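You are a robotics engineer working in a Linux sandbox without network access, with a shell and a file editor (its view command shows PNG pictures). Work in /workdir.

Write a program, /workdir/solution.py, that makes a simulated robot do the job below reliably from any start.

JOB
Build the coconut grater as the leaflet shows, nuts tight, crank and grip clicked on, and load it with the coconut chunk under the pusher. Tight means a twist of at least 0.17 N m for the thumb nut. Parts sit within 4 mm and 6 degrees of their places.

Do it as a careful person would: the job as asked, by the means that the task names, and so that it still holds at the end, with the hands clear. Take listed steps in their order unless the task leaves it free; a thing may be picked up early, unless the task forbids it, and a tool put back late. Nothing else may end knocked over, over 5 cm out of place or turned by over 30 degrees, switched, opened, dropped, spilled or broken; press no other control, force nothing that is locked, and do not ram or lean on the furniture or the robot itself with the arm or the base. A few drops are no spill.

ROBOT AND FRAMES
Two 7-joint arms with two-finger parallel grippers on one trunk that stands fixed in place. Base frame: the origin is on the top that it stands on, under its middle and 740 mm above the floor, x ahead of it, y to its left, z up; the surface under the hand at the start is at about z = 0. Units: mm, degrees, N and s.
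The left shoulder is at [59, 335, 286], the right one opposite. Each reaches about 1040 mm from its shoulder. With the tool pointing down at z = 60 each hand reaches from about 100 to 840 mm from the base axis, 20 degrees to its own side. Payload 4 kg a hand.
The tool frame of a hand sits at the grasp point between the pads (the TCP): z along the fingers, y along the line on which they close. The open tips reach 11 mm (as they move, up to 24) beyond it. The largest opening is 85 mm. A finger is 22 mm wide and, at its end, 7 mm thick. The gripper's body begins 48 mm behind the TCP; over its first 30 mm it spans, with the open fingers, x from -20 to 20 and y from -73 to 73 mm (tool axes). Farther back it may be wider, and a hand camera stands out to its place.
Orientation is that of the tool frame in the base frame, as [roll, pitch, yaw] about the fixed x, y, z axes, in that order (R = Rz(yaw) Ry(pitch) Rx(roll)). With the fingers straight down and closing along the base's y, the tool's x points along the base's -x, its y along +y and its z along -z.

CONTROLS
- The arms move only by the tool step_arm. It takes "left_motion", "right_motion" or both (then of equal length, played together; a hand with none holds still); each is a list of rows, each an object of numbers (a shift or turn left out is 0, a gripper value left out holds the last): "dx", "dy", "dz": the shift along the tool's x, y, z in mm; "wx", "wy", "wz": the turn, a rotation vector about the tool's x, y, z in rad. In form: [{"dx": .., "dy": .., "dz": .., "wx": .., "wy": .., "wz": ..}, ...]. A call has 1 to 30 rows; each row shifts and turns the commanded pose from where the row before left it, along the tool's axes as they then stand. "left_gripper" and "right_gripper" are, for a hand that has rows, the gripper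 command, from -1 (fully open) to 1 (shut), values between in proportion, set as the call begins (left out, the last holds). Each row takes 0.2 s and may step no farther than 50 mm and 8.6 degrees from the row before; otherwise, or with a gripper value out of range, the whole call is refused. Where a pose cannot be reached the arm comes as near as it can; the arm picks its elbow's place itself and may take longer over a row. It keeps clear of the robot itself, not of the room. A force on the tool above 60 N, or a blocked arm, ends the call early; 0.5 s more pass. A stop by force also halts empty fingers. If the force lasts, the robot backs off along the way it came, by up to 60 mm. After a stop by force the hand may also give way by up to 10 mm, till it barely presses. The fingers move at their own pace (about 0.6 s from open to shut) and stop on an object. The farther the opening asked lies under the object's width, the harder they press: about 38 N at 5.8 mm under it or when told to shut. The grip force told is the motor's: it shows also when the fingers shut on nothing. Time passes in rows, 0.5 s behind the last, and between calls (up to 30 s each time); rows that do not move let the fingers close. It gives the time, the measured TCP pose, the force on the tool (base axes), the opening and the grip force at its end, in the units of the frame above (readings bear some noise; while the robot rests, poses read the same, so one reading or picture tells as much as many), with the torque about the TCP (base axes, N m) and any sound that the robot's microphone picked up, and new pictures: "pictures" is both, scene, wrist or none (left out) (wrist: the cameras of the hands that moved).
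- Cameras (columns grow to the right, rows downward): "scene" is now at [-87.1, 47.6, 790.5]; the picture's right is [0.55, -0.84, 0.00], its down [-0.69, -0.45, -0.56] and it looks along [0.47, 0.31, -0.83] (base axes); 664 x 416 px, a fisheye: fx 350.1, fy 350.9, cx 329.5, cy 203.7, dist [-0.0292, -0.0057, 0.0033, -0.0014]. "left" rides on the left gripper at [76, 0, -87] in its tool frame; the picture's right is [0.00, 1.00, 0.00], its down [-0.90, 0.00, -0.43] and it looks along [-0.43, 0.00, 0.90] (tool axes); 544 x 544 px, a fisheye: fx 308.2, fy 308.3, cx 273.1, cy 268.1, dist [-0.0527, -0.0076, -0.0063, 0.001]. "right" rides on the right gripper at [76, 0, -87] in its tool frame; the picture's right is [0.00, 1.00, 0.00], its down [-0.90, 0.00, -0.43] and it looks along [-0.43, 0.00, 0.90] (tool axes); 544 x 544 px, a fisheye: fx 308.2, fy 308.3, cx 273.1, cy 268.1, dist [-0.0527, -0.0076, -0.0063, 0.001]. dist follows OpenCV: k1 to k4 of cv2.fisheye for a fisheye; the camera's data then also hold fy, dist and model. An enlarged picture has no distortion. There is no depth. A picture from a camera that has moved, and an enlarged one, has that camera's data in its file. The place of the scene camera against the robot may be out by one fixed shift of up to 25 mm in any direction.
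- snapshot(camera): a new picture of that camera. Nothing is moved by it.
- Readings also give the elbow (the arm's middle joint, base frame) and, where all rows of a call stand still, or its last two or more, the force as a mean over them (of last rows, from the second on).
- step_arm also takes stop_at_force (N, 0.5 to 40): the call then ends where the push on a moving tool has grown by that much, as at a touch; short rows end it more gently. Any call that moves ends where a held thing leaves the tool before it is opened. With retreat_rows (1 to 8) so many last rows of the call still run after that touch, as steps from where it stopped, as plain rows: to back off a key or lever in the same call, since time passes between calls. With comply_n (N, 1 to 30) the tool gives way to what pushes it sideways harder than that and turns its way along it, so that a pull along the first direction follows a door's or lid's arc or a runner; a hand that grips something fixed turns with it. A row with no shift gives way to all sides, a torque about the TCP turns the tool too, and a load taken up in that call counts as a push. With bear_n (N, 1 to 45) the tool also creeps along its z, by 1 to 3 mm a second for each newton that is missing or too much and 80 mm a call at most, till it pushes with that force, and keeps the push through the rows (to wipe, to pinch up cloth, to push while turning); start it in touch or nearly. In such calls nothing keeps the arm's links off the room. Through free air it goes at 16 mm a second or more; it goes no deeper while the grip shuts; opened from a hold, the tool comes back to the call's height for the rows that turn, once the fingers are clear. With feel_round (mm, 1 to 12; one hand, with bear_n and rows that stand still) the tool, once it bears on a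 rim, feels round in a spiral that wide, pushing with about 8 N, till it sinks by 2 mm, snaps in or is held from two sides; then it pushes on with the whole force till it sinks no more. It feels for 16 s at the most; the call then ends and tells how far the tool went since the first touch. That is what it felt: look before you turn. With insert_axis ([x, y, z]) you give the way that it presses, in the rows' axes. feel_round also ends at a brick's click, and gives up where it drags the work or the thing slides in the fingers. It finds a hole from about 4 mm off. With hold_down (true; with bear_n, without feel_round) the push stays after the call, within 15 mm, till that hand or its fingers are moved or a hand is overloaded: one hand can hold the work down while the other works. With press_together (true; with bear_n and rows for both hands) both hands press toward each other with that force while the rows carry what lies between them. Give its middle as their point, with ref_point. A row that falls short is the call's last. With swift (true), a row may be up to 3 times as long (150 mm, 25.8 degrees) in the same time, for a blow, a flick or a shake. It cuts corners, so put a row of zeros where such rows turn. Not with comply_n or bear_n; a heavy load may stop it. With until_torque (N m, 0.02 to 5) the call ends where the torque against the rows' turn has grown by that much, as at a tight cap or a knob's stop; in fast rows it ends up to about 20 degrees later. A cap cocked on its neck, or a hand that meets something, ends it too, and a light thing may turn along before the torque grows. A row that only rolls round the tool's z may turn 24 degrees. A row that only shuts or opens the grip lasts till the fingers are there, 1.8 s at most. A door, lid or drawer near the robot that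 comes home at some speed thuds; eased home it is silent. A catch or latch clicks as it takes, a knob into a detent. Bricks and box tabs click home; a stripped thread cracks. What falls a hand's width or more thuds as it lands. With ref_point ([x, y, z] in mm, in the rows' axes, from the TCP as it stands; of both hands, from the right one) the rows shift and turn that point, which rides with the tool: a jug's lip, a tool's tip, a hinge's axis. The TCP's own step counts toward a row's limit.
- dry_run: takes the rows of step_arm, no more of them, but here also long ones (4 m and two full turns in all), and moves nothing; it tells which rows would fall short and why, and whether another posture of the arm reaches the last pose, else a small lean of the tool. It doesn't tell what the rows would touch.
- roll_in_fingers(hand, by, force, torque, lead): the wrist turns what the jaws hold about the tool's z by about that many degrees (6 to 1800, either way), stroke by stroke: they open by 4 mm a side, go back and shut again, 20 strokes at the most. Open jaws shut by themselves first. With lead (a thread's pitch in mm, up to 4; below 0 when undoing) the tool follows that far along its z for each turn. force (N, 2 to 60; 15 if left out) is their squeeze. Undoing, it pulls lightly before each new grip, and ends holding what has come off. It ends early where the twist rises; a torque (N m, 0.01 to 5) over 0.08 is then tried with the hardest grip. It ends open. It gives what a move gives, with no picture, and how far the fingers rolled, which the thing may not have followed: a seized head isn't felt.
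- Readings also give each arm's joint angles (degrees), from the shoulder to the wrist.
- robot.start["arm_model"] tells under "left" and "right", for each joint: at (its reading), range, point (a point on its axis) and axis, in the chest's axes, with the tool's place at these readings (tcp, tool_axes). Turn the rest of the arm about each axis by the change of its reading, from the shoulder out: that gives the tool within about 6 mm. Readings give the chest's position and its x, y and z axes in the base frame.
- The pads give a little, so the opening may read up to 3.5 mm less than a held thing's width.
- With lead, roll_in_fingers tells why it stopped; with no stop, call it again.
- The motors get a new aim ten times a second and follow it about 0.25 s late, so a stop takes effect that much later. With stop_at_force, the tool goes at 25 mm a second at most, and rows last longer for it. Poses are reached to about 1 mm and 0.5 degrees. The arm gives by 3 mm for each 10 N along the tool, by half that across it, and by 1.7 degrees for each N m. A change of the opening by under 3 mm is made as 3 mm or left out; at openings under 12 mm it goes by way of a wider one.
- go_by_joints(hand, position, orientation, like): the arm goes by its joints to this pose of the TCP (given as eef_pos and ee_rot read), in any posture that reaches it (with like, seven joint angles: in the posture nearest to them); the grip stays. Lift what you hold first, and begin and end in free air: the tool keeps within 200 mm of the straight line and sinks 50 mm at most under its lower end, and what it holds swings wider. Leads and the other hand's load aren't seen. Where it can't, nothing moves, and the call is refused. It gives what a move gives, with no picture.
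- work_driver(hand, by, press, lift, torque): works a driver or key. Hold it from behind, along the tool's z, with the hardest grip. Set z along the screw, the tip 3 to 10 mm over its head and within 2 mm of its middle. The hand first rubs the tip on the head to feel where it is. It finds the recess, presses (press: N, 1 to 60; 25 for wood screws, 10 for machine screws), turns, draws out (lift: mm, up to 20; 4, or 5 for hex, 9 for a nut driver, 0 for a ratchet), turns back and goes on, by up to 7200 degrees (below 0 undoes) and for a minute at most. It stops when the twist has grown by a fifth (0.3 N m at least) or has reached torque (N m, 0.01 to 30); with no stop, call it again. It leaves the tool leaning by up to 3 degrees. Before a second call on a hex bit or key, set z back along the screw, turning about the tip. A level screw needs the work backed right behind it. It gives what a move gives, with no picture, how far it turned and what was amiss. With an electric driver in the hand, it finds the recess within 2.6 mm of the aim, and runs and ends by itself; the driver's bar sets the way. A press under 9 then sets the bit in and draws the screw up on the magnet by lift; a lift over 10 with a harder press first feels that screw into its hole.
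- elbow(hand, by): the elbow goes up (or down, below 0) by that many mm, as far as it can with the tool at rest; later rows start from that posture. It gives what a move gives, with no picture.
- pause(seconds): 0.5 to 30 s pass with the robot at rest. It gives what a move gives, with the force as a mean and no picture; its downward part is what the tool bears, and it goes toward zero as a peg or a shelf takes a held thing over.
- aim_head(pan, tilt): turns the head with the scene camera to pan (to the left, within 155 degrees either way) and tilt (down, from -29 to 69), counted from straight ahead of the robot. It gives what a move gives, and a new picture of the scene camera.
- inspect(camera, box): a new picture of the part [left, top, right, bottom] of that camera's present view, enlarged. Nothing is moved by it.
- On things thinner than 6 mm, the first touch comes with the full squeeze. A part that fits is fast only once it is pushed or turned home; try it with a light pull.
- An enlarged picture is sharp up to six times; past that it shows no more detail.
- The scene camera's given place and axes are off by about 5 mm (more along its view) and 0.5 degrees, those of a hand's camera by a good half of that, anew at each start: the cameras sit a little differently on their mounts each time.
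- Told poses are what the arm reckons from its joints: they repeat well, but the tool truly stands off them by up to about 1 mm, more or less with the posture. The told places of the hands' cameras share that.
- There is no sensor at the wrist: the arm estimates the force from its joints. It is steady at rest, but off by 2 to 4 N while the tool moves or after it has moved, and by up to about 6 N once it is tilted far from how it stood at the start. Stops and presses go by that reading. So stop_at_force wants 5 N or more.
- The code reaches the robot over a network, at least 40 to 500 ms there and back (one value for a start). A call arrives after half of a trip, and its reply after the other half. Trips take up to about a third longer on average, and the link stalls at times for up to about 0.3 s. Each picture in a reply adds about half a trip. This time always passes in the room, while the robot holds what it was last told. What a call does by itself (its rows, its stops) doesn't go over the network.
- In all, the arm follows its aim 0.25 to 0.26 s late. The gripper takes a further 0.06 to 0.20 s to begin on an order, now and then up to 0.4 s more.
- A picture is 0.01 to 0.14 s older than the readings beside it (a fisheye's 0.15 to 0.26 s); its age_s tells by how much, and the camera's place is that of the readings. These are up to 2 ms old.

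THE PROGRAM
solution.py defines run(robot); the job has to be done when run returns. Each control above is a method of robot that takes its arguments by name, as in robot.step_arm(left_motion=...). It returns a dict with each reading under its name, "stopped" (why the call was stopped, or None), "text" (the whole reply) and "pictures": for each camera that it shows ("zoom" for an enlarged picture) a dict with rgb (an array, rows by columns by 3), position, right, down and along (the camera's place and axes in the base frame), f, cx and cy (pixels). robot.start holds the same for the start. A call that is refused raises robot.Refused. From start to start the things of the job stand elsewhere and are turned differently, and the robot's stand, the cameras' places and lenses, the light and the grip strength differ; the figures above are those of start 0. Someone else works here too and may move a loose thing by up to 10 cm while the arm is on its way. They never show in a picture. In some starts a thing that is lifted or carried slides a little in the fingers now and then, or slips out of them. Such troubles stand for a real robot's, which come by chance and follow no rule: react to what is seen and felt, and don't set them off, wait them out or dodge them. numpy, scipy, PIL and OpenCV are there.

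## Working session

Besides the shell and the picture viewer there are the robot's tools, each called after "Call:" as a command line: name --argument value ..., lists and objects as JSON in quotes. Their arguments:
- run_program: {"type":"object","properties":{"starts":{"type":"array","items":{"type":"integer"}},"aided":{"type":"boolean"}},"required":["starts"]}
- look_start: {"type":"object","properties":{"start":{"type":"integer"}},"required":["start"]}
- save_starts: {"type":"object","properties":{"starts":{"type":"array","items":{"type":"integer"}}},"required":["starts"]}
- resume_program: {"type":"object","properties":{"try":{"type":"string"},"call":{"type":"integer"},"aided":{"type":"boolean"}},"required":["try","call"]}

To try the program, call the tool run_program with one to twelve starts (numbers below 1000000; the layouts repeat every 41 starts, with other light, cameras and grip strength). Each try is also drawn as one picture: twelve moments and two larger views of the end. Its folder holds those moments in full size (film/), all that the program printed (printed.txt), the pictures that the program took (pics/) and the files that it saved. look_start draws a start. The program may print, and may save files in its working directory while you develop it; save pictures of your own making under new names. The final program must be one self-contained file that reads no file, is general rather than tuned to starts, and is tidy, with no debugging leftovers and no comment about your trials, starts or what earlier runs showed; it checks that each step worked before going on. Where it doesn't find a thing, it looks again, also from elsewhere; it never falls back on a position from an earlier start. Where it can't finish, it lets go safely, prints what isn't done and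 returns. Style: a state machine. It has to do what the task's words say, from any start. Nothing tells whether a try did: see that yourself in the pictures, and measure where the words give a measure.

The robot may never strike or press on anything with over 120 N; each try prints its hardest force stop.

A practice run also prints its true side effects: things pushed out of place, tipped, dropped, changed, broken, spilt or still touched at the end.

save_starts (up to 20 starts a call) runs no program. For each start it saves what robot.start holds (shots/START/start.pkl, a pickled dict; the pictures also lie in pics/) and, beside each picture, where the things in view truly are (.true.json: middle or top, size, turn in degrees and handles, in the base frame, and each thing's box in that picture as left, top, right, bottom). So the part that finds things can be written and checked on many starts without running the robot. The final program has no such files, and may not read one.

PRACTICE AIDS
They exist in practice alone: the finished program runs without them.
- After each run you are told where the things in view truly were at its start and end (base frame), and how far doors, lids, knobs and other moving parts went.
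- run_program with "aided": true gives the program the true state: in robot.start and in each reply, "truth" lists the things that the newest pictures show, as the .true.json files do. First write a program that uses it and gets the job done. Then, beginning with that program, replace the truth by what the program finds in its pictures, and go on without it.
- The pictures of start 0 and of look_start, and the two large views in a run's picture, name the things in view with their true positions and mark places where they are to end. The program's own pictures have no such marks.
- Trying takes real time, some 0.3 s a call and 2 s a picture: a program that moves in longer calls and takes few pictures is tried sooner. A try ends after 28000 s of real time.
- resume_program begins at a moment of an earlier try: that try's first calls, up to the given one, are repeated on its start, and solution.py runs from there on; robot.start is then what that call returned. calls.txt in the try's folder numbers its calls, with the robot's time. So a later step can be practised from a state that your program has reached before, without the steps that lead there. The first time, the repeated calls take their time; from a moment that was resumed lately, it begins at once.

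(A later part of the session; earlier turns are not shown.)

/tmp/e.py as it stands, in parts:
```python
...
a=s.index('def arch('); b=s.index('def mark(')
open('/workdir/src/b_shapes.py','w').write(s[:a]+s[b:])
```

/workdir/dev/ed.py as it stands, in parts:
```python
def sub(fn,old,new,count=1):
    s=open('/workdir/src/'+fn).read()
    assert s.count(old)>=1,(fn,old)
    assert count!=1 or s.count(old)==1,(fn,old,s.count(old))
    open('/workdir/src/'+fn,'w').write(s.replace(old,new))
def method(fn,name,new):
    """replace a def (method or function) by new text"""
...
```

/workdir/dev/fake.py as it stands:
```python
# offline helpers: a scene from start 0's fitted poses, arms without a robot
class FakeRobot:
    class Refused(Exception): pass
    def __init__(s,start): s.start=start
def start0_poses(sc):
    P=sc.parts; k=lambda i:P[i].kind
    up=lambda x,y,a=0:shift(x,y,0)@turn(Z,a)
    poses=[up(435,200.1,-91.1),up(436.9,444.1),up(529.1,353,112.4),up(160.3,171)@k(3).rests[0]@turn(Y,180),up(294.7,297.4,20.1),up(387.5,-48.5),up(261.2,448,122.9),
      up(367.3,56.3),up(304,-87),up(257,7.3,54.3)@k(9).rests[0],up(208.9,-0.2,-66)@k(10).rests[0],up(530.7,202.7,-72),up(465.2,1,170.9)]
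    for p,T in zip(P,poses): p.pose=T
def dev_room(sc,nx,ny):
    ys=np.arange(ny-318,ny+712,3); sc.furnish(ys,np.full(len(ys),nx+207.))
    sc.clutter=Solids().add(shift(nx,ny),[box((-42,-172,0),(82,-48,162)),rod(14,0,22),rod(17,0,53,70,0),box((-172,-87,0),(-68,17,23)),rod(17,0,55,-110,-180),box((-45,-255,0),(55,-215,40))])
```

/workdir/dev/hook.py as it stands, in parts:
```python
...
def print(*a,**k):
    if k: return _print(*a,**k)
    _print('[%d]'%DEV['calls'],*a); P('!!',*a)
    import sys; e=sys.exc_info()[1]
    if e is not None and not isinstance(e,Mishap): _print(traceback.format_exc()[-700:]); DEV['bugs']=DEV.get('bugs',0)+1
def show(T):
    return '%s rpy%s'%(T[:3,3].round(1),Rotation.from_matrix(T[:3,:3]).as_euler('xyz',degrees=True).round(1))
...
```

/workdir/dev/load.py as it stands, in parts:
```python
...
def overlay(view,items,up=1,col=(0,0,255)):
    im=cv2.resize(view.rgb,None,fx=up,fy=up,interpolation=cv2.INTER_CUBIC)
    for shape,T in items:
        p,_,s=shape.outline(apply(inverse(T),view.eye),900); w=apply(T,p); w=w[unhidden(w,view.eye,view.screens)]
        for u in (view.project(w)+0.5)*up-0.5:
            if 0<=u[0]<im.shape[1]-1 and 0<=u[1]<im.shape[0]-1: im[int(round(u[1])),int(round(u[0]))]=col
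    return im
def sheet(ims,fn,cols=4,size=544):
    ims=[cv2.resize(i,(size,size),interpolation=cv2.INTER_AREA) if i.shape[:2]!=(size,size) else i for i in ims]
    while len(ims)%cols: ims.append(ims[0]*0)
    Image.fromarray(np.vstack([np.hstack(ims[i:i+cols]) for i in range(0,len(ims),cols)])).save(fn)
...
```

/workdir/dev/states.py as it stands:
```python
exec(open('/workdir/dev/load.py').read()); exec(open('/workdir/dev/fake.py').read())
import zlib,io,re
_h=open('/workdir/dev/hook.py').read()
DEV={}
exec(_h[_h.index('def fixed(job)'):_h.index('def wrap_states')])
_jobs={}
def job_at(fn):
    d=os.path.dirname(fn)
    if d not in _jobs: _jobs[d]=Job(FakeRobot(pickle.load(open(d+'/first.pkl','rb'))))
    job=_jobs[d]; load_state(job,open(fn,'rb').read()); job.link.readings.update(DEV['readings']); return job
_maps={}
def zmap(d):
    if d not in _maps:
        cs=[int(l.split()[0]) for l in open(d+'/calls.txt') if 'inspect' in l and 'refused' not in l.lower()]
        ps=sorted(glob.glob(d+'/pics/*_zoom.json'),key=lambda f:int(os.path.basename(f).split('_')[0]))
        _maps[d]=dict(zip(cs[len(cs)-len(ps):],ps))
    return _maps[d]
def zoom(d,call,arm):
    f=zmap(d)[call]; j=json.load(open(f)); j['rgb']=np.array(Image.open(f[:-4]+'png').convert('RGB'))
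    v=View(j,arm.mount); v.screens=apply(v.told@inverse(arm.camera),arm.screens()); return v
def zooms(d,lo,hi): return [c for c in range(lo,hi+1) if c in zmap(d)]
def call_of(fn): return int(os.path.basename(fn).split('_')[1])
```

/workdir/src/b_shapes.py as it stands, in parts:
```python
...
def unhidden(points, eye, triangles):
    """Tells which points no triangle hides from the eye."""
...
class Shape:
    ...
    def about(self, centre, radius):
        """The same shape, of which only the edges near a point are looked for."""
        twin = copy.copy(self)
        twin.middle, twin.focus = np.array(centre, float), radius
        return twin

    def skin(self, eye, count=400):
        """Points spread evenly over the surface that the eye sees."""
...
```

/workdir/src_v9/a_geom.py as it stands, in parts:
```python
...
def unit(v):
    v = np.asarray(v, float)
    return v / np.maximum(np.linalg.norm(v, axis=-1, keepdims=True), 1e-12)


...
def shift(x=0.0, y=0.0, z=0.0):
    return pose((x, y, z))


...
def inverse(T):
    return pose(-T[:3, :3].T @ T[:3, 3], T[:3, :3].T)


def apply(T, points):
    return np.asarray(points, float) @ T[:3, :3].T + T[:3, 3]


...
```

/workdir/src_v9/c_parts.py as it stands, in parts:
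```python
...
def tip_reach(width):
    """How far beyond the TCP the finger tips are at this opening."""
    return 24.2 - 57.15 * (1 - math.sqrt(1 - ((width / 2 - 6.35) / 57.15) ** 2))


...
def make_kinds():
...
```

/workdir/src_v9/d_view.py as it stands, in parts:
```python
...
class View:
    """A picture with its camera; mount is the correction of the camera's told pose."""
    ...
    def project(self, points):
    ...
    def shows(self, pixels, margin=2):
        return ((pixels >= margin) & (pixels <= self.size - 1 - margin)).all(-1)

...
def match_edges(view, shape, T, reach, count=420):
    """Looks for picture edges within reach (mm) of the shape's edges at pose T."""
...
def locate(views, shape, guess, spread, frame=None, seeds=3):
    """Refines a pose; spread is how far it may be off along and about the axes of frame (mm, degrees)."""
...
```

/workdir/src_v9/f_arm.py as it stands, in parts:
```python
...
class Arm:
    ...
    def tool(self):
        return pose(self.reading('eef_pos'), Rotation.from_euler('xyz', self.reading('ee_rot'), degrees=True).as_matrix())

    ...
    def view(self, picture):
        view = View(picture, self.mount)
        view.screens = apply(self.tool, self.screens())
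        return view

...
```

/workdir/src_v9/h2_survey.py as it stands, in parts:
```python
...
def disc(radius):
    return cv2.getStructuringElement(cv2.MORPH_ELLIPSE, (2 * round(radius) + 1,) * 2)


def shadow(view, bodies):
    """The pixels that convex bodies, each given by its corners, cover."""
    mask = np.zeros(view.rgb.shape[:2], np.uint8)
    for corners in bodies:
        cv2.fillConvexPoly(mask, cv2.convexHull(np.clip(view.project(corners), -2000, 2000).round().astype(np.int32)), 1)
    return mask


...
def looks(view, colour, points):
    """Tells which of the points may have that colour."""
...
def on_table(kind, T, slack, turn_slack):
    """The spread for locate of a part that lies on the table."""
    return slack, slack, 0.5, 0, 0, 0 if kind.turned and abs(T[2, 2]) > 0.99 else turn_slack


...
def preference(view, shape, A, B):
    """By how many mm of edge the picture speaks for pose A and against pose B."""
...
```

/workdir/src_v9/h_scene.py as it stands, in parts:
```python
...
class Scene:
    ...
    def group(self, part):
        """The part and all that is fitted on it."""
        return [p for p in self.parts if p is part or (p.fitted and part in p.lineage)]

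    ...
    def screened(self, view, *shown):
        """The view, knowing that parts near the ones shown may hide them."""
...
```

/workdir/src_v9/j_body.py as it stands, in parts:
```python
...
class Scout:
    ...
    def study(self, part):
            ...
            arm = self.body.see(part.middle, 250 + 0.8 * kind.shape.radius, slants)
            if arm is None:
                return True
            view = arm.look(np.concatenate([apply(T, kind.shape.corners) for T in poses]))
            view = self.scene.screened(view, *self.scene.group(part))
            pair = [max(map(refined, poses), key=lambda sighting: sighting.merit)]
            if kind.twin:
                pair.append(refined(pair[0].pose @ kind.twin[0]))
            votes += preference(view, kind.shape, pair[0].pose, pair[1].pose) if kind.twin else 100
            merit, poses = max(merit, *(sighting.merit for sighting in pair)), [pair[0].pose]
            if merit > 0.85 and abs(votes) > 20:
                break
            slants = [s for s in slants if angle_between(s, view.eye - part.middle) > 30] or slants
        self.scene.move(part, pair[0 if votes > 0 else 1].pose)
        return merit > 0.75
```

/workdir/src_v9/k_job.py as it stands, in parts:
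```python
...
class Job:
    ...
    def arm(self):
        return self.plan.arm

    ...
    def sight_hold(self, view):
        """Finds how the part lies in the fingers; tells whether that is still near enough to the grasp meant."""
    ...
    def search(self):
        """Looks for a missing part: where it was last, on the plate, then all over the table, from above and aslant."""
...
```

```bash
cd /workdir && cat > dev/t45.py <<'EOF'
exec(open('/workdir/dev/load.py').read())
K=make_kinds(); data=pickle.load(open('/tmp/twins.pkl','rb')); ims=[]
def painted(view,kind,A,B):
    covers=[shadow(view,apply(T,kind.shape.triangles)) for T in (A,B)]
    out=[]
    for T,other in ((A,covers[1]),(B,covers[0])):
        scale=view.scale(apply(T,kind.shape.middle))
        pts=apply(T,kind.shape.skin(apply(inverse(T),view.eye),3000))
        px=view.project(pts); k=view.shows(px)&unhidden(pts,view.eye,view.screens); pts,px=pts[k],px[k].round().astype(int)
        alone=cv2.dilate(other,disc(1.2*scale))[px[:,1],px[:,0]]==0
        g=looks(view,'green',pts[alone]) if alone.any() else np.zeros(0)
        out.append((int(g.sum()),int(len(g)-g.sum())))
    return out
for e in data:
    if e['tilt']!='0': continue
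    v=View.__new__(View); vars(v).update(e['view']); v.cache={}
    kind=K[e['name']]; A=e['A']
    if e['name']!='post' and abs(e['off'])>90: A=A@kind.twin[0]
    A,s=locate([v],kind.shape,A,on_table(kind,A,5,5)); B,t=locate([v],kind.shape,A@kind.twin[0],on_table(kind,A,3.5,5))
    eye=unit(apply(inverse(A),v.eye)-kind.shape.middle)
    print(e['d'][-7:],e['call'],e['name'],'old',e['old'],'%.2f %.2f'%(s,t),'new %.0f'%preference(v,kind.shape,A,B),painted(v,kind,A,B) if e['name']!='post' else '',eye.round(2))
    if e['name']=='post' and abs(e['old'])<20: ims.append(overlay(v,[(kind.shape,A)]))
sheet(ims,'/workdir/pics/a.jpg',3,500)
EOF
OMP_NUM_THREADS=1 python3 dev/t45.py | sort -k3,3 -s
```

```text
start10 65 cradle old 86.0 0.70 0.56 new 95 [(0, 0), (0, 167)] [0.49 0.11 0.86]
start11 80 cradle old 70.0 0.91 0.73 new 82 [(0, 0), (0, 169)] [ 0.5  -0.07  0.86]
start13 72 cradle old 105.0 0.82 0.67 new 111 [(0, 0), (0, 166)] [0.5  0.02 0.87]
start14 79 cradle old 100.0 0.89 0.68 new 111 [(0, 0), (0, 186)] [0.5  0.12 0.86]
start15 77 cradle old 110.0 0.88 0.67 new 121 [(0, 0), (0, 165)] [0.49 0.02 0.87]
start16 84 cradle old 2.0 0.40 0.38 new 68 [(182, 12), (23, 4)] [-0.47 -0.12  0.87]
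start16 94 cradle old 76.0 0.52 0.44 new 79 [(0, 0), (0, 108)] [ 0.25 -0.06  0.97]
start16 96 cradle old 76.0 0.54 0.44 new 80 [(0, 0), (0, 105)] [ 0.25 -0.06  0.97]
_start2 79 cradle old 106.0 0.52 0.47 new 133 [(151, 4), (0, 0)] [-0.48 -0.13  0.87]
_start2 84 cradle old 83.0 0.89 0.73 new 93 [(0, 0), (0, 168)] [ 0.48 -0.12  0.87]
_start2 173 cradle old 88.0 0.61 0.45 new 89 [(161, 2), (1, 0)] [-0.49 -0.13  0.86]
_start2 178 cradle old 82.0 0.89 0.70 new 92 [(0, 0), (0, 161)] [ 0.47 -0.12  0.87]
_start2 196 cradle old 104.0 0.57 0.43 new 99 [(156, 3), (1, 2)] [-0.49 -0.14  0.86]
_start2 201 cradle old 83.0 0.89 0.70 new 94 [(0, 0), (0, 163)] [ 0.47 -0.12  0.87]
start22 73 cradle old 100.0 0.87 0.69 new 105 [(0, 0), (0, 168)] [ 0.5  -0.02  0.86]
_start3 72 cradle old 120.0 0.88 0.70 new 142 [(165, 1), (0, 0)] [-0.5   0.05  0.86]
_start5 76 cradle old 92.0 0.91 0.69 new 109 [(0, 0), (0, 168)] [0.49 0.06 0.87]
_start6 72 cradle old 92.0 0.89 0.69 new 103 [(0, 0), (0, 168)] [ 0.5  -0.03  0.87]
_start8 80 cradle old 95.0 0.88 0.68 new 100 [(0, 0), (0, 175)] [0.5  0.01 0.87]
start10 68 hood old 25.0 0.83 0.85 new 26 [(0, 0), (0, 161)] [-0.71  0.06  0.7 ]
start11 82 hood old 27.0 0.90 0.85 new 24 [(0, 0), (0, 171)] [-0.71  0.08  0.7 ]
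start13 64 hood old -36.0 0.61 0.61 new 22 [(0, 0), (0, 150)] [-0.68 -0.17  0.72]
start14 84 hood old 18.0 0.78 0.82 new 17 [(145, 12), (0, 0)] [0.7  0.13 0.7 ]
start15 80 hood old 37.0 0.98 0.94 new 24 [(0, 0), (0, 157)] [-0.7  -0.03  0.71]
start16 99 hood old 4.0 0.62 0.59 new 27 [(0, 0), (0, 165)] [-0.69  0.04  0.72]
start16 102 hood old -8.0 0.68 0.62 new -29 [(1, 1), (5, 3)] [0.15 0.22 0.96]
start16 103 hood old -7.0 0.59 0.65 new 0 [(0, 0), (0, 0)] [0.15 0.22 0.96]
_start2 87 hood old 36.0 0.74 0.72 new 28 [(0, 0), (0, 156)] [-0.71 -0.08  0.7 ]
start22 76 hood old 44.0 0.93 0.87 new 28 [(0, 0), (0, 170)] [-0.71  0.05  0.71]
_start3 75 hood old 42.0 0.93 0.89 new 26 [(0, 0), (0, 116)] [-0.5  -0.05  0.86]
_start5 81 hood old 46.0 0.90 0.84 new 33 [(0, 0), (0, 159)] [-0.7  -0.04  0.71]
_start6 75 hood old 36.0 0.83 0.79 new 30 [(0, 0), (0, 128)] [-0.63 -0.31  0.71]
_start8 82 hood old 4.0 0.89 0.86 new 21 [(144, 8), (0, 0)] [ 0.7  -0.14  0.7 ]
_start8 89 hood old -11.0 0.58 0.59 new -1 [(0, 0), (0, 29)] [-0.25 -0.09  0.96]
_start8 90 hood old -10.0 0.67 0.66 new -3 [(0, 0), (0, 37)] [-0.25 -0.09  0.96]
start10 58 post old 31.0 0.97 0.92 new 31  [-0.6   0.39  0.7 ]
start11 72 post old 14.0 0.91 0.88 new 12  [ 0.61 -0.36  0.7 ]
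start11 75 post old 12.0 0.94 0.90 new 12  [0.62 0.34 0.7 ]
start13 68 post old 32.0 0.64 0.65 new 13  [-0.58  0.4   0.71]
start14 73 post old 33.0 0.93 0.89 new 33  [-0.57 -0.43  0.7 ]
start15 73 post old -32.0 0.95 0.91 new 32  [-0.54  0.46  0.71]
start16 70 post old 0.0 0.87 0.86 new 23  [0.55 0.42 0.72]
start16 74 post old 0.0 0.73 0.84 new 32  [ 0.39 -0.58  0.72]
start16 77 post old -18.0 0.87 0.89 new 11  [-0.32 -0.63  0.71]
_start2 71 post old 29.0 0.77 0.77 new 25  [-0.4   0.59  0.7 ]
start22 79 post old 28.0 0.81 0.77 new 28  [-0.59  0.38  0.71]
_start3 66 post old -33.0 0.93 0.90 new 33  [0.37 0.6  0.71]
_start5 86 post old 33.0 0.89 0.84 new 33  [-0.59  0.4   0.7 ]
_start6 68 post old 31.0 0.92 0.91 new 32  [-0.52  0.48  0.7 ]
_start8 75 post old -32.0 0.94 0.91 new 32  [0.52 0.48 0.71]
```

```bash
cd /workdir && cat > /tmp/e.py <<'EOF'
exec(open('/workdir/dev/ed.py').read())
method('h2_survey.py','preference','''
def preference(view, kind, A, B):
    """How strongly the picture speaks for pose A and against pose B, by the edges and the paint that only one would show."""
    shape = kind.shape
    matches = [match_edges(view, shape, T, 0.8, 900) for T in (A, B)]
    pixels = [view.project(apply(T, m.points)) for T, m in zip((A, B), matches)]
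    apart = np.linalg.norm(pixels[0][:, None] - pixels[1], axis=2) / matches[0].scale
    votes = [((m.weights - 0.45) * (apart.min(1 - k) > 1.6)).sum() for k, m in enumerate(matches)]
    for k, (T, other) in enumerate(((A, B), (B, A)) if kind.paints[0][0] == 'green' else ()):
        points = apply(T, shape.skin(apply(inverse(T), view.eye), 3000))
        points = points[view.shows(view.project(points)) & unhidden(points, view.eye, view.screens)]
        shared = cv2.dilate(shadow(view, apply(other, shape.triangles)), disc(1.2 * matches[0].scale))
        u, v = view.project(points).round().astype(int).T
        votes[k] += ((looks(view, 'green', points) - 0.5) * (shared[v, u] == 0)).sum()
    return votes[0] - votes[1]
''')
sub('j_body.py','preference(view, kind.shape, pair','preference(view, kind, pair')
EOF
python3 /tmp/e.py; sed -i "s/preference(v,kind.shape,A,B),painted(v,kind,A,B) if e\['name'\]!='post' else ''/preference(v,kind,A,B)/" dev/t45.py; OMP_NUM_THREADS=1 python3 dev/t45.py | grep hood
for s in 2 3 5 6 8 10 11 13 14 15 16 22; do echo "== $s"; awk '/ALIGN lock pin/{p=1} p{print} /VERIFY lock pin|RECOVER/{p=0}' runs/045_start$s/log.txt | grep -E "locate pin|!!|ALIGN" | cut -c1-150; done; ls /tmp/mounts_*; python3 - <<'EOF'
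import pickle,glob
for f in glob.glob('/tmp/mounts_*.pkl')[:1]:
    d=pickle.load(open(f,'rb')); print(f,type(d),list(d)[:5] if hasattr(d,'keys') else len(d))
EOF
```

```text
start10 68 hood old 25.0 0.83 0.85 new 107 [-0.71  0.06  0.7 ]
start11 82 hood old 27.0 0.90 0.85 new 110 [-0.71  0.08  0.7 ]
start13 64 hood old -36.0 0.61 0.61 new 97 [-0.68 -0.17  0.72]
start14 84 hood old 18.0 0.78 0.82 new 84 [0.7  0.13 0.7 ]
start15 80 hood old 37.0 0.98 0.94 new 103 [-0.7  -0.03  0.71]
start16 99 hood old 4.0 0.62 0.59 new 109 [-0.69  0.04  0.72]
start16 102 hood old -8.0 0.68 0.62 new -30 [0.15 0.22 0.96]
start16 103 hood old -7.0 0.59 0.65 new 0 [0.15 0.22 0.96]
_start2 87 hood old 36.0 0.74 0.72 new 106 [-0.71 -0.08  0.7 ]
start22 76 hood old 44.0 0.93 0.87 new 113 [-0.71  0.05  0.71]
_start3 75 hood old 42.0 0.93 0.89 new 84 [-0.5  -0.05  0.86]
_start5 81 hood old 46.0 0.90 0.84 new 113 [-0.7  -0.04  0.71]
_start6 75 hood old 36.0 0.83 0.79 new 94 [-0.63 -0.31  0.71]
_start8 82 hood old 4.0 0.89 0.86 new 89 [ 0.7  -0.14  0.7 ]
_start8 89 hood old -11.0 0.58 0.59 new 14 [-0.25 -0.09  0.96]
_start8 90 hood old -10.0 0.67 0.66 new 15 [-0.25 -0.09  0.96]
== 2
[149 404s] ALIGN lock pin right 5.5 [0.24, 0.01, -0.97]
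[150 404s]   locate pin 0.85 d[ 0.2 -0.8 -0.1] r[ 0.1  0.1 -0.2] err[ 7.7 -1.   1.1] y-91.0 t1 #66
== 3
[156 431s] ALIGN lock pin right 2.5 [0.0, -0.0, -1.0]
[157 431s]   locate pin 0.92 d[-1.  -0.7 -0.4] r[-0.   0.3 -0.1] err[ 1.1  1.3 -0.4] y-90.0 t0 #67
== 5
[150 404s] ALIGN lock pin right 1.8 [0.26, -0.0, -0.97]
[151 404s]   locate pin 0.93 d[-0.8 -1.5 -1.5] r[-0.3  3.4 -0.3] err[3.3 0.7 1.1] y-90.0 t3 #69
[156 409s] !! insert: the lock pin stopped 45 mm short of its seat
[163 422s] ALIGN lock pin right 2.4 [0.31, 0.01, -0.95]
[164 422s]   locate pin 0.97 d[0.8 0.  0.4] r[-0.1  0.6 -0.1] err[3.4 0.8 0.4] y-90.0 t0 #74
== 6
[227 522s] ALIGN lock pin right 2.1 [0.26, 0.01, -0.97]
[228 522s]   locate pin 0.91 d[ 0.4 -0.5  0.3] r[-0.3 -0.  -0.8] err[2.8 0.4 0.6] y127.0 t90 #99
== 8
[164 400s] ALIGN lock pin left 4.3 [0.02, 0.01, -1.0]
[165 400s]   locate pin 0.92 d[-0.2  0.6 -0.3] r[ 0.1 -0.6  0.9] err[ 0.5  0.5 -2.8] y-89.0 t5 #73
[170 407s] !! insert: the lock pin stopped 10 mm short of its seat
[177 422s] ALIGN lock pin left 4.2 [-0.02, 0.01, -1.0]
[178 422s]   locate pin 0.97 d[0.1 0.3 0.5] r[-0.1  0.2  0.1] err[ 0.8  0.8 -4.7] y-89.0 t9 #78
[183 426s] !! insert: the lock pin stopped 51 mm short of its seat
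[190 440s] ALIGN lock pin left 4.7 [-0.02, 0.01, -1.0]
[191 440s]   locate pin 0.95 d[ 0.4 -0.   0.9] r[-0.2  0.1  0. ] err[ 1.4  1.6 -5.7] y-89.0 t13 #83
[196 444s] !! insert: the lock pin stopped 50 mm short of its seat
[203 458s] ALIGN lock pin left 5.8 [-0.02, 0.01, -1.0]
[204 458s]   locate pin 0.95 d[ 0.2 -0.3 -0.1] r[ 0.2 -0.9 -0. ] err[ 1.5  1.  -6.1] y-89.0 t16 #88
[209 462s] !! insert: the lock pin stopped 50 mm short of its seat
[239 527s] ALIGN lock pin right 1.7 [0.25, -0.0, -0.97]
[240 527s]   locate pin 0.90 d[ 0.3 -0.5 -0. ] r[-0.   0.4 -0.4] err[ 2.6 -0.2  0.7] y-90.0 t0 #98
== 10
[150 430s] ALIGN lock pin right 2.4 [0.24, 0.05, -0.97]
[151 430s]   locate pin 0.90 d[-0.5 -0.7 -0.2] r[-0.1  0.  -0.2] err[ 1.6  1.7 -0.4] y-79.0 t0 #65
[156 438s] !! insert: the lock pin stopped 49 mm short of its seat
[161 449s] ALIGN lock pin right 2.2 [0.25, 0.05, -0.97]
[162 449s]   locate pin 0.86 d[-0.2 -0.1  0.3] r[-0.  -0.4 -0.1] err[ 1.   1.9 -0.3] y-79.0 t0 #70
== 11
[168 423s] ALIGN lock pin right 3.9 [0.0, -0.0, -1.0]
[169 423s]   locate pin 0.94 d[ 1.1 -0.5  0.6] r[ 0.1 -0.3 -0. ] err[ 2.4 -0.2  0.8] y-90.0 t0 #78
== 13
[132 386s] ALIGN lock pin right 2.0 [0.27, 0.0, -0.96]
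[133 386s]   locate pin 0.93 d[0.9 0.1 0.7] r[-0.  -0.1 -0.3] err[ 1.6  2.4 -0.3] y-91.0 t1 #63
== 14
[199 504s] ALIGN lock pin left 1.8 [0.16, 0.23, -0.96]
[200 504s]   locate pin 0.89 d[ 0.4 -0.   0.2] r[-1.1  0.8  0. ] err[ 0.1  0.5 -0.2] y-35.0 t1 #78
[205 508s] !! insert: the lock pin stopped 54 mm short of its seat
[212 520s] ALIGN lock pin left 1.2 [0.18, 0.25, -0.95]
[213 520s]   locate pin 0.91 d[-0.2  0.   0.1] r[-0.1 -0.   0.1] err[ 0.   0.6 -0.3] y-35.0 t1 #83
[218 527s] !! insert: the lock pin stopped 6 mm short of its seat
[225 542s] ALIGN lock pin left 1.7 [0.17, 0.24, -0.96]
[226 542s]   locate pin 0.75 d[ 0.3  0.3 -1.7] r[-1.3  1.1  0.1] err[0.1 1.  1.5] y-36.0 t4 #88
[231 546s] !! insert: the lock pin stopped 55 mm short of its seat
[235 552s] ALIGN lock pin left 1.5 [0.21, 0.29, -0.93]
[236 552s]   locate pin 0.93 d[0.  0.5 0.4] r[-0.1  0.1 -0.1] err[-0.3  0.3  0.4] y-35.0 t0 #93
[241 556s] !! insert: the lock pin stopped 55 mm short of its seat
[267 599s] ALIGN lock pin left 3.1 [0.02, 0.02, -1.0]
[268 599s]   locate pin 0.91 d[0.1 0.4 0.6] r[ 2.4 -1.7 -0. ] err[ 0.8  1.9 -1.7] y-35.0 t5 #103
[273 603s] !! insert: the lock pin stopped 48 mm short of its seat
[302 666s] ALIGN lock pin right 4.2 [0.15, 0.2, -0.97]
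[303 666s]   locate pin 0.84 d[ 0.5 -1.3 -0.4] r[0.1 0.1 0.2] err[ 1.8  1.3 -0.4] y-35.0 t1 #113
== 15
[159 410s] ALIGN lock pin right 2.0 [0.0, 0.0, -1.0]
[160 410s]   locate pin 0.92 d[ 1.2 -1.  -0. ] r[-0.  -0.3  0.2] err[ 3.5 -0.7  0.7] y-86.0 t0 #72
[165 415s] !! insert: the lock pin stopped 48 mm short of its seat
[172 429s] ALIGN lock pin right 1.2 [-0.0, -0.0, -1.0]
[173 429s]   locate pin 0.92 d[ 0.2  0.1 -0.1] r[ 0.2 -1.  -0.1] err[ 4.7  0.  -0.7] y-86.0 t2 #77
== 16
== 22
[185 478s] ALIGN lock pin right 2.6 [0.24, -0.07, -0.97]
[186 478s]   locate pin 0.88 d[0.5 0.6 0.5] r[-0.1  0.2 -0.5] err[-0.4  0.3 -0.9] y-106.0 t0 #76
/tmp/mounts_11.pkl
/tmp/mounts_3.pkl
/tmp/mounts_3.pkl <class 'dict'> [('3', 'left'), ('3', 'right'), ('5', 'left'), ('5', 'right'), ('6', 'left')]
```

```bash
cd /workdir && cat > dev/t46.py <<'EOF'
exec(open('/workdir/dev/states.py').read())
M=pickle.load(open('/tmp/mounts_3.pkl','rb')); ims=[]
for d in sorted(glob.glob('/workdir/runs/045_start*')):
    L=open(d+'/log.txt').read().split('\n'); s=d.split('start')[1]
    for i,l in enumerate(L):
        if 'ALIGN lock pin' not in l: continue
        call=int(l[1:].split()[0]); m=re.search(r'y(\S+) t(\S+)',L[i+1].split('err')[1])
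        job=job_at(d+'/state_%04d_ALIGN.pkl'%call); arm=job.arm; part=job.part
        if (s,arm.side) not in M: continue
        mm=M[s,arm.side]; arm.mount=mm if np.shape(mm)==(4,4) else mm[0]
        v=zoom(d,call+1,arm); job.sight_hold(v)
        v=job.scene.screened(v,part); pinch=arm.tool@shift(0,0,tip_reach(arm.width)-8)
        T=part.pose; out='%s %d truth t%s  old %.1f'%(s,call,m.group(2),math.degrees(math.asin(-T[2,2])))
        for r,sp in ((9,4),(9,6),(14,6)):
            U,sc=locate([v],part.kind.shape.about((0,0,-47),r),T,(0.15,0.7,0.15,0.7,sp,0.7),pinch)
            out+=' | %.1f (%.2f)'%(math.degrees(math.asin(-U[2,2])),sc)
        print(out)
        if s in('8','14'): ims.append(overlay(v,[(part.kind.shape,U)]))
sheet(ims[:8],'/workdir/pics/a.jpg',4,400)
EOF
OMP_NUM_THREADS=1 python3 dev/t46.py
```

```text
10 150 truth t0  old 0.3 | 0.3 (0.92) | 0.3 (0.92) | 0.3 (0.94)
10 161 truth t0  old 0.3 | 0.4 (1.00) | 0.4 (1.00) | 0.4 (0.94)
3 156 truth t0  old -1.0 | -0.8 (0.89) | -0.8 (0.89) | -1.0 (0.93)
5 150 truth t3  old -3.2 | -3.2 (0.68) | -3.2 (0.68) | -3.2 (0.70)
5 163 truth t0  old 0.6 | 0.2 (0.68) | 0.2 (0.68) | 0.1 (0.69)
6 227 truth t90  old -0.7 | 0.2 (1.00) | 0.2 (1.00) | 0.0 (0.96)
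8 164 truth t5  old 2.0 | 4.8 (1.00) | 4.8 (1.00) | 4.8 (1.00)
8 177 truth t9  old 1.1 | 2.8 (1.00) | 4.3 (1.00) | 4.4 (1.00)
8 190 truth t13  old 0.6 | 1.1 (0.50) | 5.3 (1.00) | 5.5 (1.00)
8 203 truth t16  old -0.1 | 0.0 (0.51) | 0.2 (0.51) | 0.1 (0.51)
8 239 truth t0  old -1.2 | -0.5 (0.94) | -0.5 (0.94) | -0.6 (0.89)
```

View /workdir/pics/a.jpg

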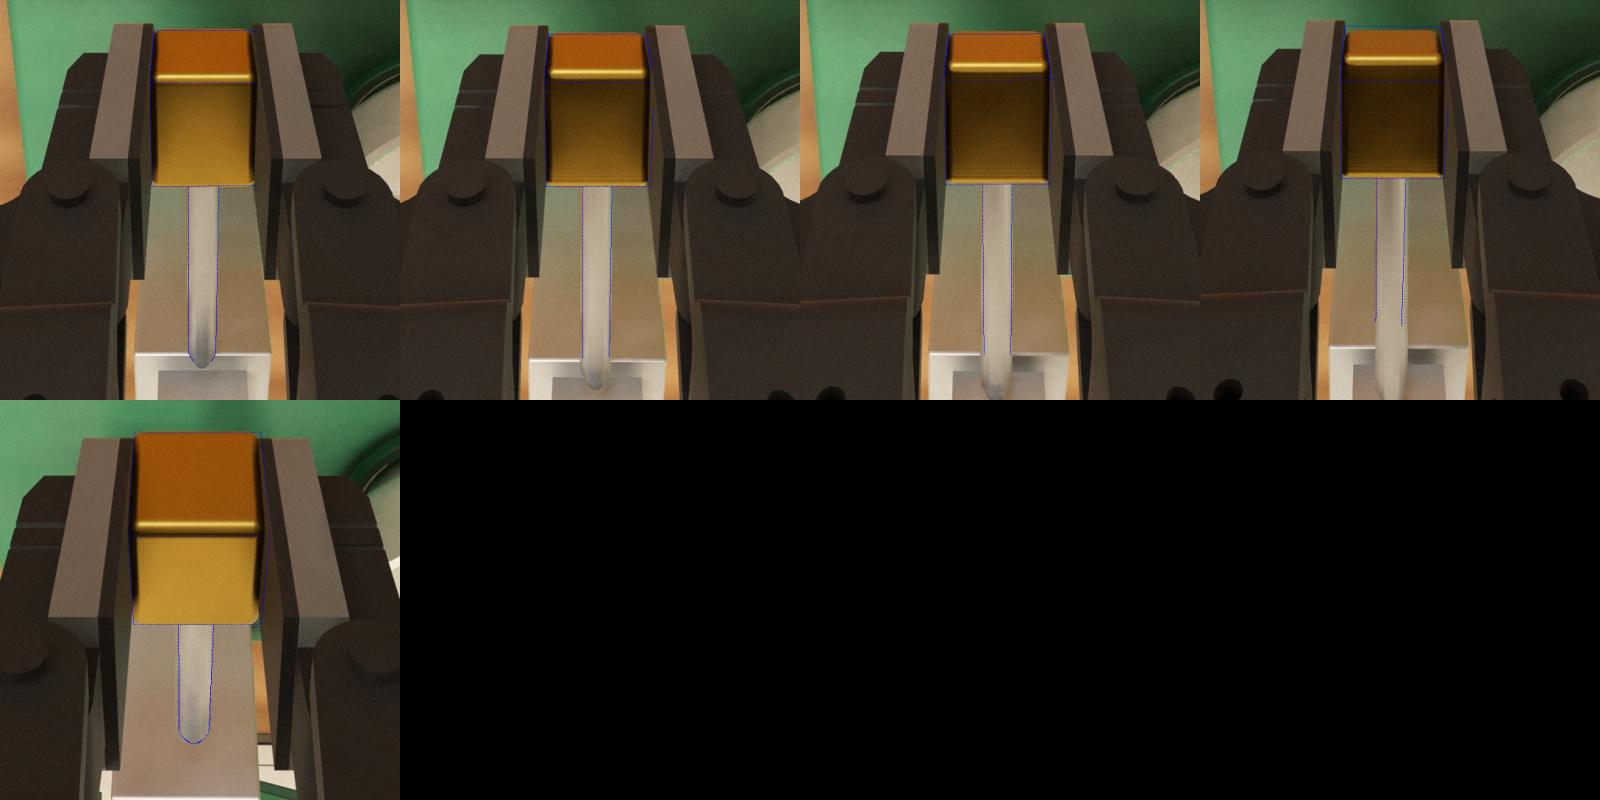

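```bash
cd /workdir && cat > dev/t47.py <<'EOF'
exec(open('/workdir/dev/states.py').read())
ims=[]
for s,call in ((8,190),(3,156)):
    d='/workdir/runs/045_start%d'%s
    job=job_at(d+'/state_%04d_ALIGN.pkl'%call); arm=job.arm
    v=zoom(d,call+2,arm); im=v.rgb.copy(); tool=v.told@inverse(arm.camera)
    for x,c in ((20,(255,0,0)),(15,(0,255,0)),(10,(0,0,255))):
        p=v.project(apply(tool,[(x,-30,-48),(x,30,-48)])).astype(int); cv2.line(im,tuple(p[0].tolist()),tuple(p[1].tolist()),c,1)
    ims.append(im)
f='/workdir/start0/pics/000_left'; j=json.load(open(f+'.json')); j['rgb']=np.array(Image.open(f+'.png').convert('RGB')); v=View(j); im=(255*(v.rgb/255)**0.6).astype(np.uint8); tool=v.told@inverse(arm.camera)
for x,c in ((20,(255,0,0)),(15,(0,255,0)),(10,(0,0,255))):
    p=v.project(apply(tool,[(x,y,-48) for y in range(-40,41,4)])).astype(int)
    for q in p: cv2.circle(im,tuple(q.tolist()),1,c,-1)
ims.append(im)
sheet(ims,'/workdir/pics/a.jpg',3,544)
EOF
OMP_NUM_THREADS=1 python3 dev/t47.py
```

```text
(no output)
```

View /workdir/pics/a.jpg

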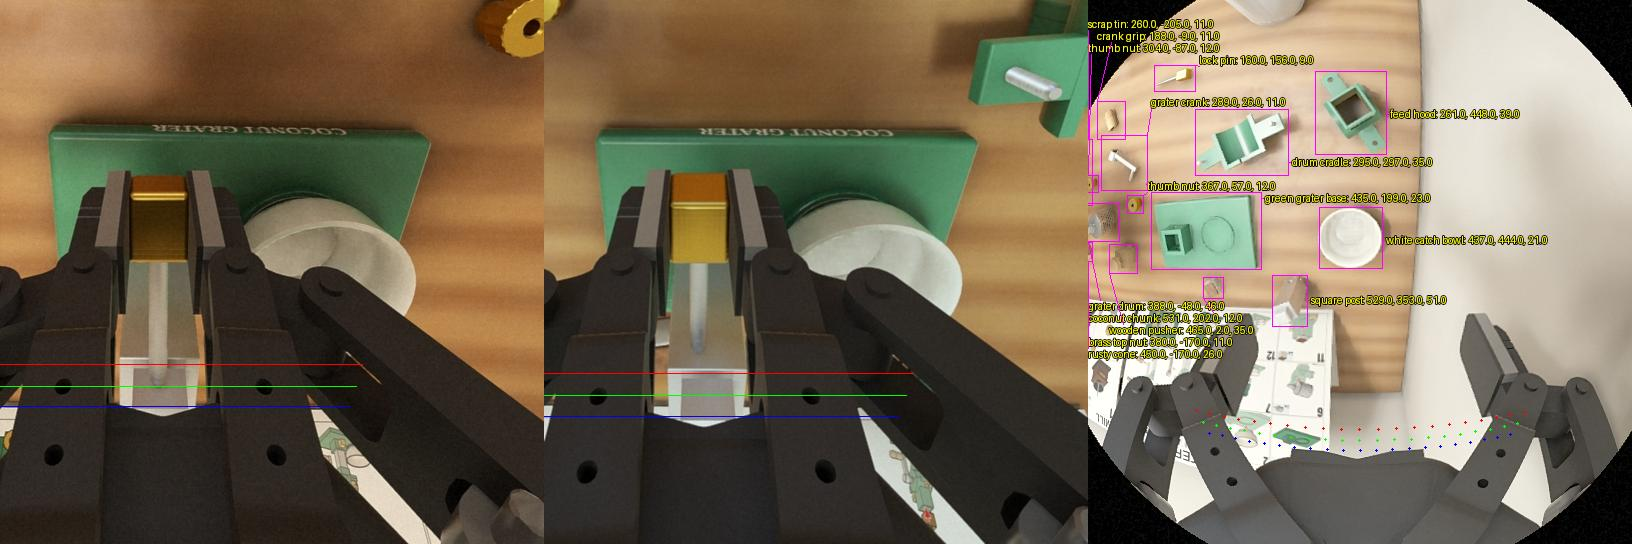

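```bash
cd /workdir && for s in 3 5 6 10 11 13 14 15; do echo "== $s"; grep -h audit runs/045_start$s/log.txt | cut -c1-420; awk '/INSERT coconut/{p=1} p{print} /APPROACH|SEARCH/{p=0}' runs/045_start$s/log.txt | grep -E "locate chunk|!!|step|lag" | cut -c1-150; done
```

```text
== 3
[637 1372s] audit bowl[0,1,0] y29 t0 post[0,1,0] y0 t0 pin[1,-3,1] y0 t3 cradle[0,1,0] y0 t0 drum[2,1,1] y-90 t90 hood[1,0,1] y0 t0 nut[0,1,1] y-85 t0 nut[-1,1,1] y-155 t0 crank[2,1,1] y154 t90 grip[2,1,2] y90 t90 chunk[-1,2,0] y179 t1 pusher[1,-1,1] y0 t1
[603 1308s]   lag [ 0.9 -0.3  0. ] 0.1 0.2 deg
[604 1310s]   lag [ 0.1  0.6 -0. ] 0.0 0.2 deg
[604 1310s]   step right 9 {'t_force': 8} [420.4, 91.6, 253.7] F [2.8, 0.5, 1.5] w 24.1 9.5 
[609 1317s]   locate chunk 0.00 d[0. 0. 0.] r[0. 0. 0.] err[-3.1  0.6 -0.4] y89.0 t1 #186
[612 1323s]   locate chunk 0.97 d[ 0.2  0.9 -0.5] r[-0.6  0.3 -1.2] err[-1.4 -1.9 -1.8] y89.0 t1 #190
== 5
[930 1878s] audit bowl[0,1,0] y107 t0 post[0,0,0] y0 t0 pin[0,-3,1] y0 t3 cradle[0,0,0] y0 t0 drum[1,0,1] y-90 t90 hood[0,0,1] y0 t0 nut[0,0,1] y-120 t0 nut[-1,0,1] y168 t0 crank[2,1,1] y98 t90 grip[1,1,3] y-89 t90 chunk ? pusher ?
[766 1562s]   lag [0.4 0.1 0. ] 0.4 0.2 deg
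[767 1564s]   lag [0.7 0.  0. ] 0.4 0.3 deg
[767 1564s]   step left 9 {'t_force': 8} [418.9, 155.3, 254.0] F [1.0, 1.6, 1.3] w 23.9 13.8 
[772 1571s]   locate chunk 0.98 d[-1.6  3.6  0.7] r[-2.2 -0.7  0.8] err[-2.1 -1.2 -0.7] y91.0 t7 #229
[774 1573s]   locate chunk 1.00 d[-2.7  3.8 -0.2] r[-2.  -1.7  0.7] err[-2.6 -1.  -1.6] y91.0 t7 #233
[778 1580s]   locate chunk 0.00 d[0. 0. 0.] r[ 0. -0.  0.] err[ 2.7 -3.1 -1.2] y91.0 t7 #237
[782 1590s]   locate chunk 0.00 d[0. 0. 0.] r[-0. -0.  0.] err[ 3.9 -3.6 -1.3] y91.0 t7 #241
[782 1590s] !! verify: the coconut chunk is not on its seat
== 6
[926 1862s] audit bowl[0,2,0] y63 t0 post[0,1,1] y-180 t0 pin[1,-3,1] y-6 t72 cradle[0,2,0] y0 t0 drum[0,1,1] y-89 t90 hood[0,1,1] y0 t0 nut[0,2,1] y150 t0 nut[-1,1,1] y-124 t0 crank[0,4,0] y101 t90 grip[0,6,2] y91 t90 chunk[-2,4,1] y89 t2 pusher[0,-1,1] y-90 t2
[896 1815s]   lag [ 0.4 -0.9  0. ] 0.5 0.3 deg
[897 1817s]   lag [ 0.3 -0.6  0. ] 0.6 0.3 deg
[897 1817s]   step left 9 {'t_force': 8} [484.4, 138.5, 253.6] F [-1.9, 0.6, 0.1] w 24.0 12.8 
[902 1824s]   locate chunk 0.96 d[ 2.   1.9 -0.1] r[-0.7  0.9  0. ] err[-2.8 -1.4 -2.6] y3.0 t5 #281
== 10
[801 1820s] audit bowl[0,-1,0] y-21 t0 post[-1,1,0] y0 t0 pin[0,-3,1] y0 t3 cradle[-1,1,0] y-1 t0 drum[-3,1,1] y-91 t90 hood[-1,0,1] y-1 t0 nut[-1,1,1] y121 t0 nut[0,1,1] y70 t0 crank[-3,-1,0] y-96 t90 grip ? chunk ? pusher ?
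== 11
[1037 1997s] audit bowl[0,0,0] y20 t0 post[0,0,0] y0 t0 pin[0,-3,1] y1 t3 cradle[0,1,0] y0 t0 drum[2,1,1] y-88 t91 hood[0,0,1] y-1 t0 nut[0,1,1] y88 t0 nut[1,1,1] y13 t0 crank[2,-1,0] y-108 t91 grip[1,-2,2] y89 t91 chunk ? pusher ?
[661 1305s]   lag [-0.6  0.9  0. ] -0.3 0.5 deg
[662 1308s]   lag [-0.8  0.5 -0. ] 0.1 0.5 deg
[662 1308s]   step right 9 {'t_force': 8} [369.8, 251.5, 255.5] F [-3.3, 2.6, -0.8] w 24.1 12.9 
[667 1314s]   locate chunk 0.94 d[ 2.5 -2.7  0.2] r[1.4 2.1 0.3] err[ 1.9  0.4 -1.9] y89.0 t11 #203
[669 1316s]   locate chunk 1.00 d[ 3.7 -2.6 -0.1] r[ 1.4  2.4 -0.3] err[ 1.8  1.  -2.4] y89.0 t11 #207
[672 1326s]   locate chunk 0.00 d[0. 0. 0.] r[-0. -0.  0.] err[-3.2  3.1 -2.2] y89.0 t11 #211
[676 1341s]   locate chunk 1.00 d[ 3.  -2.8  0.2] r[ 0.5  2.  -2.7] err[ 0.5  0.7 -2. ] y89.0 t11 #215
[676 1341s] !! verify: the coconut chunk is not on its seat
== 13
[875 1954s] audit bowl[-1,1,0] y-81 t0 post[1,0,0] y-180 t0 pin[1,-4,1] y1 t3 cradle[0,1,0] y0 t0 drum[2,1,1] y-88 t91 hood[1,0,1] y0 t0 nut[0,1,1] y91 t0 nut[0,-111,1] y91 t0 crank[2,2,0] y155 t91 grip[1,2,2] y-87 t91 chunk ? pusher ?
[721 1624s]   lag [ 0.5 -0.2 -0. ] -0.5 0.4 deg
[722 1627s]   lag [ 0.6  0.4 -0. ] -0.3 0.4 deg
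[722 1627s]   step left 9 {'t_force': 8} [446.3, 285.1, 255.3] F [-0.2, -0.6, -0.5] w 23.9 11.6 
[727 1634s]   locate chunk 0.99 d[3.5 2.9 0.6] r[-1.1  3.2 -3.3] err[-1.   0.  -1.9] y89.0 t11 #202
[729 1638s]   locate chunk 0.99 d[ 4.   2.8 -0.6] r[-1.7  2.4  0. ] err[-0.3 -1.3 -3. ] y89.0 t11 #206
[736 1656s]   locate chunk 0.00 d[0. 0. 0.] r[ 0. -0.  0.] err[-5.  -1.9 -2.1] y89.0 t11 #210
[740 1667s]   locate chunk 0.00 d[0. 0. 0.] r[ 0. -0.  0.] err[-1.5 -0.8 -2.3] y89.0 t11 #214
[740 1667s] !! verify: the coconut chunk is not on its seat
== 14
[792 1574s] audit bowl[1,1,0] y98 t0 post[0,0,0] y0 t0 pin[0,-4,1] y1 t3 cradle[0,1,0] y0 t0 drum[0,0,1] y-90 t90 hood[0,0,1] y0 t0 nut[0,1,1] y-110 t0 nut[-1,1,1] y4 t0 crank[0,1,0] y122 t90 grip[0,2,2] y-89 t90 chunk[1,3,0] y-180 t3 pusher[1,2,1] y-180 t3
[757 1509s]   lag [ 0.2 -0.6 -0. ] 0.8 0.3 deg
[758 1512s]   lag [-0.1  0.3  0. ] -1.0 0.2 deg
[758 1512s]   step right 10 {'t_force': 8} [466.7, 166.7, 254.2] F [2.1, -0.3, 3.0] w 24.0 9.4 
[763 1518s]   locate chunk 0.00 d[0. 0. 0.] r[-0. -0. -0.] err[-0.   1.1 -2.5] y145.0 t8 #226
[766 1527s]   locate chunk 0.99 d[ 0.   0.  -0.7] r[ 0.2 -0.1 -0.4] err[-0.9 -1.3 -3.4] y145.0 t8 #230
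== 15
[976 1920s] audit bowl[0,-1,0] y153 t0 post[0,0,1] y1 t0 pin[0,-4,1] y1 t3 cradle[-1,0,0] y1 t0 drum[1,0,1] y-89 t90 hood[-1,0,1] y0 t0 nut[0,1,1] y-19 t0 nut[-1,0,1] y27 t0 crank[1,2,1] y91 t90 grip[2,4,3] y-89 t90 chunk[-1,1,0] y-1 t2 pusher[-1,1,1] y90 t2
[944 1869s]   lag [-0.6 -0.3 -0. ] 0.7 0.4 deg
[945 1872s]   lag [-0.7  0.1 -0. ] 0.2 0.4 deg
[945 1872s]   step right 10 {'t_force': 8} [407.4, 95.2, 253.0] F [-0.8, 0.4, 1.8] w 23.9 10.6 
[950 1878s]   locate chunk 1.00 d[1.7 0.3 0. ] r[-0.4  0.7 -1.4] err[ 0.2 -0.8 -2.2] y-87.0 t5 #289
```

```bash
cd /workdir && ls pics | head -50; ls runs/001_start0/pics runs/002_start0/pics runs/003_start0/pics 2>/dev/null | grep png | tr '\n' ' '; sed -n 1,40p dev/e1.py | cut -c1-200
```

```text
a.jpg
a.png
b.jpg
b.png
c.jpg
leaf0.png
leaf1.png
leaf2.png
m_base.jpg
m_base2.jpg
m_base3.jpg
m_bowl.jpg
m_bowl2.jpg
m_cradle.jpg
m_crank.jpg
m_drum.jpg
m_grip.jpg
m_hood.jpg
m_nut.jpg
m_pin.jpg
m_post.jpg
m_pusher.jpg
starts.png
v_base.jpg
v_bowl.jpg
v_chunk.jpg
v_cradle.jpg
v_crank.jpg
v_drum.jpg
v_grip.jpg
v_hood.jpg
v_nut.jpg
v_pin.jpg
v_post.jpg
v_pusher.jpg
000_left.png 000_right.png 000_scene.png 001_zoom.png 000_left.png 000_right.png 000_scene.png 001_scene.png 002_scene.png 003_zoom.png 004_zoom.png 005_zoom.png 006_zoom.png 007_zoom.png class DevJob(Job):
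    def survey(self):
        start0_poses(self.scene); dev_room(self.scene,380,-170)
        for a in self.arms:
            self.park(a); a.calibrate(); P(a.side,to_twist(a.mount)[:3])
        return State.CHOOSE
DEV['stop']=lambda job,st: job.part is job.scene.parts[7] and st is State.INSERT
```

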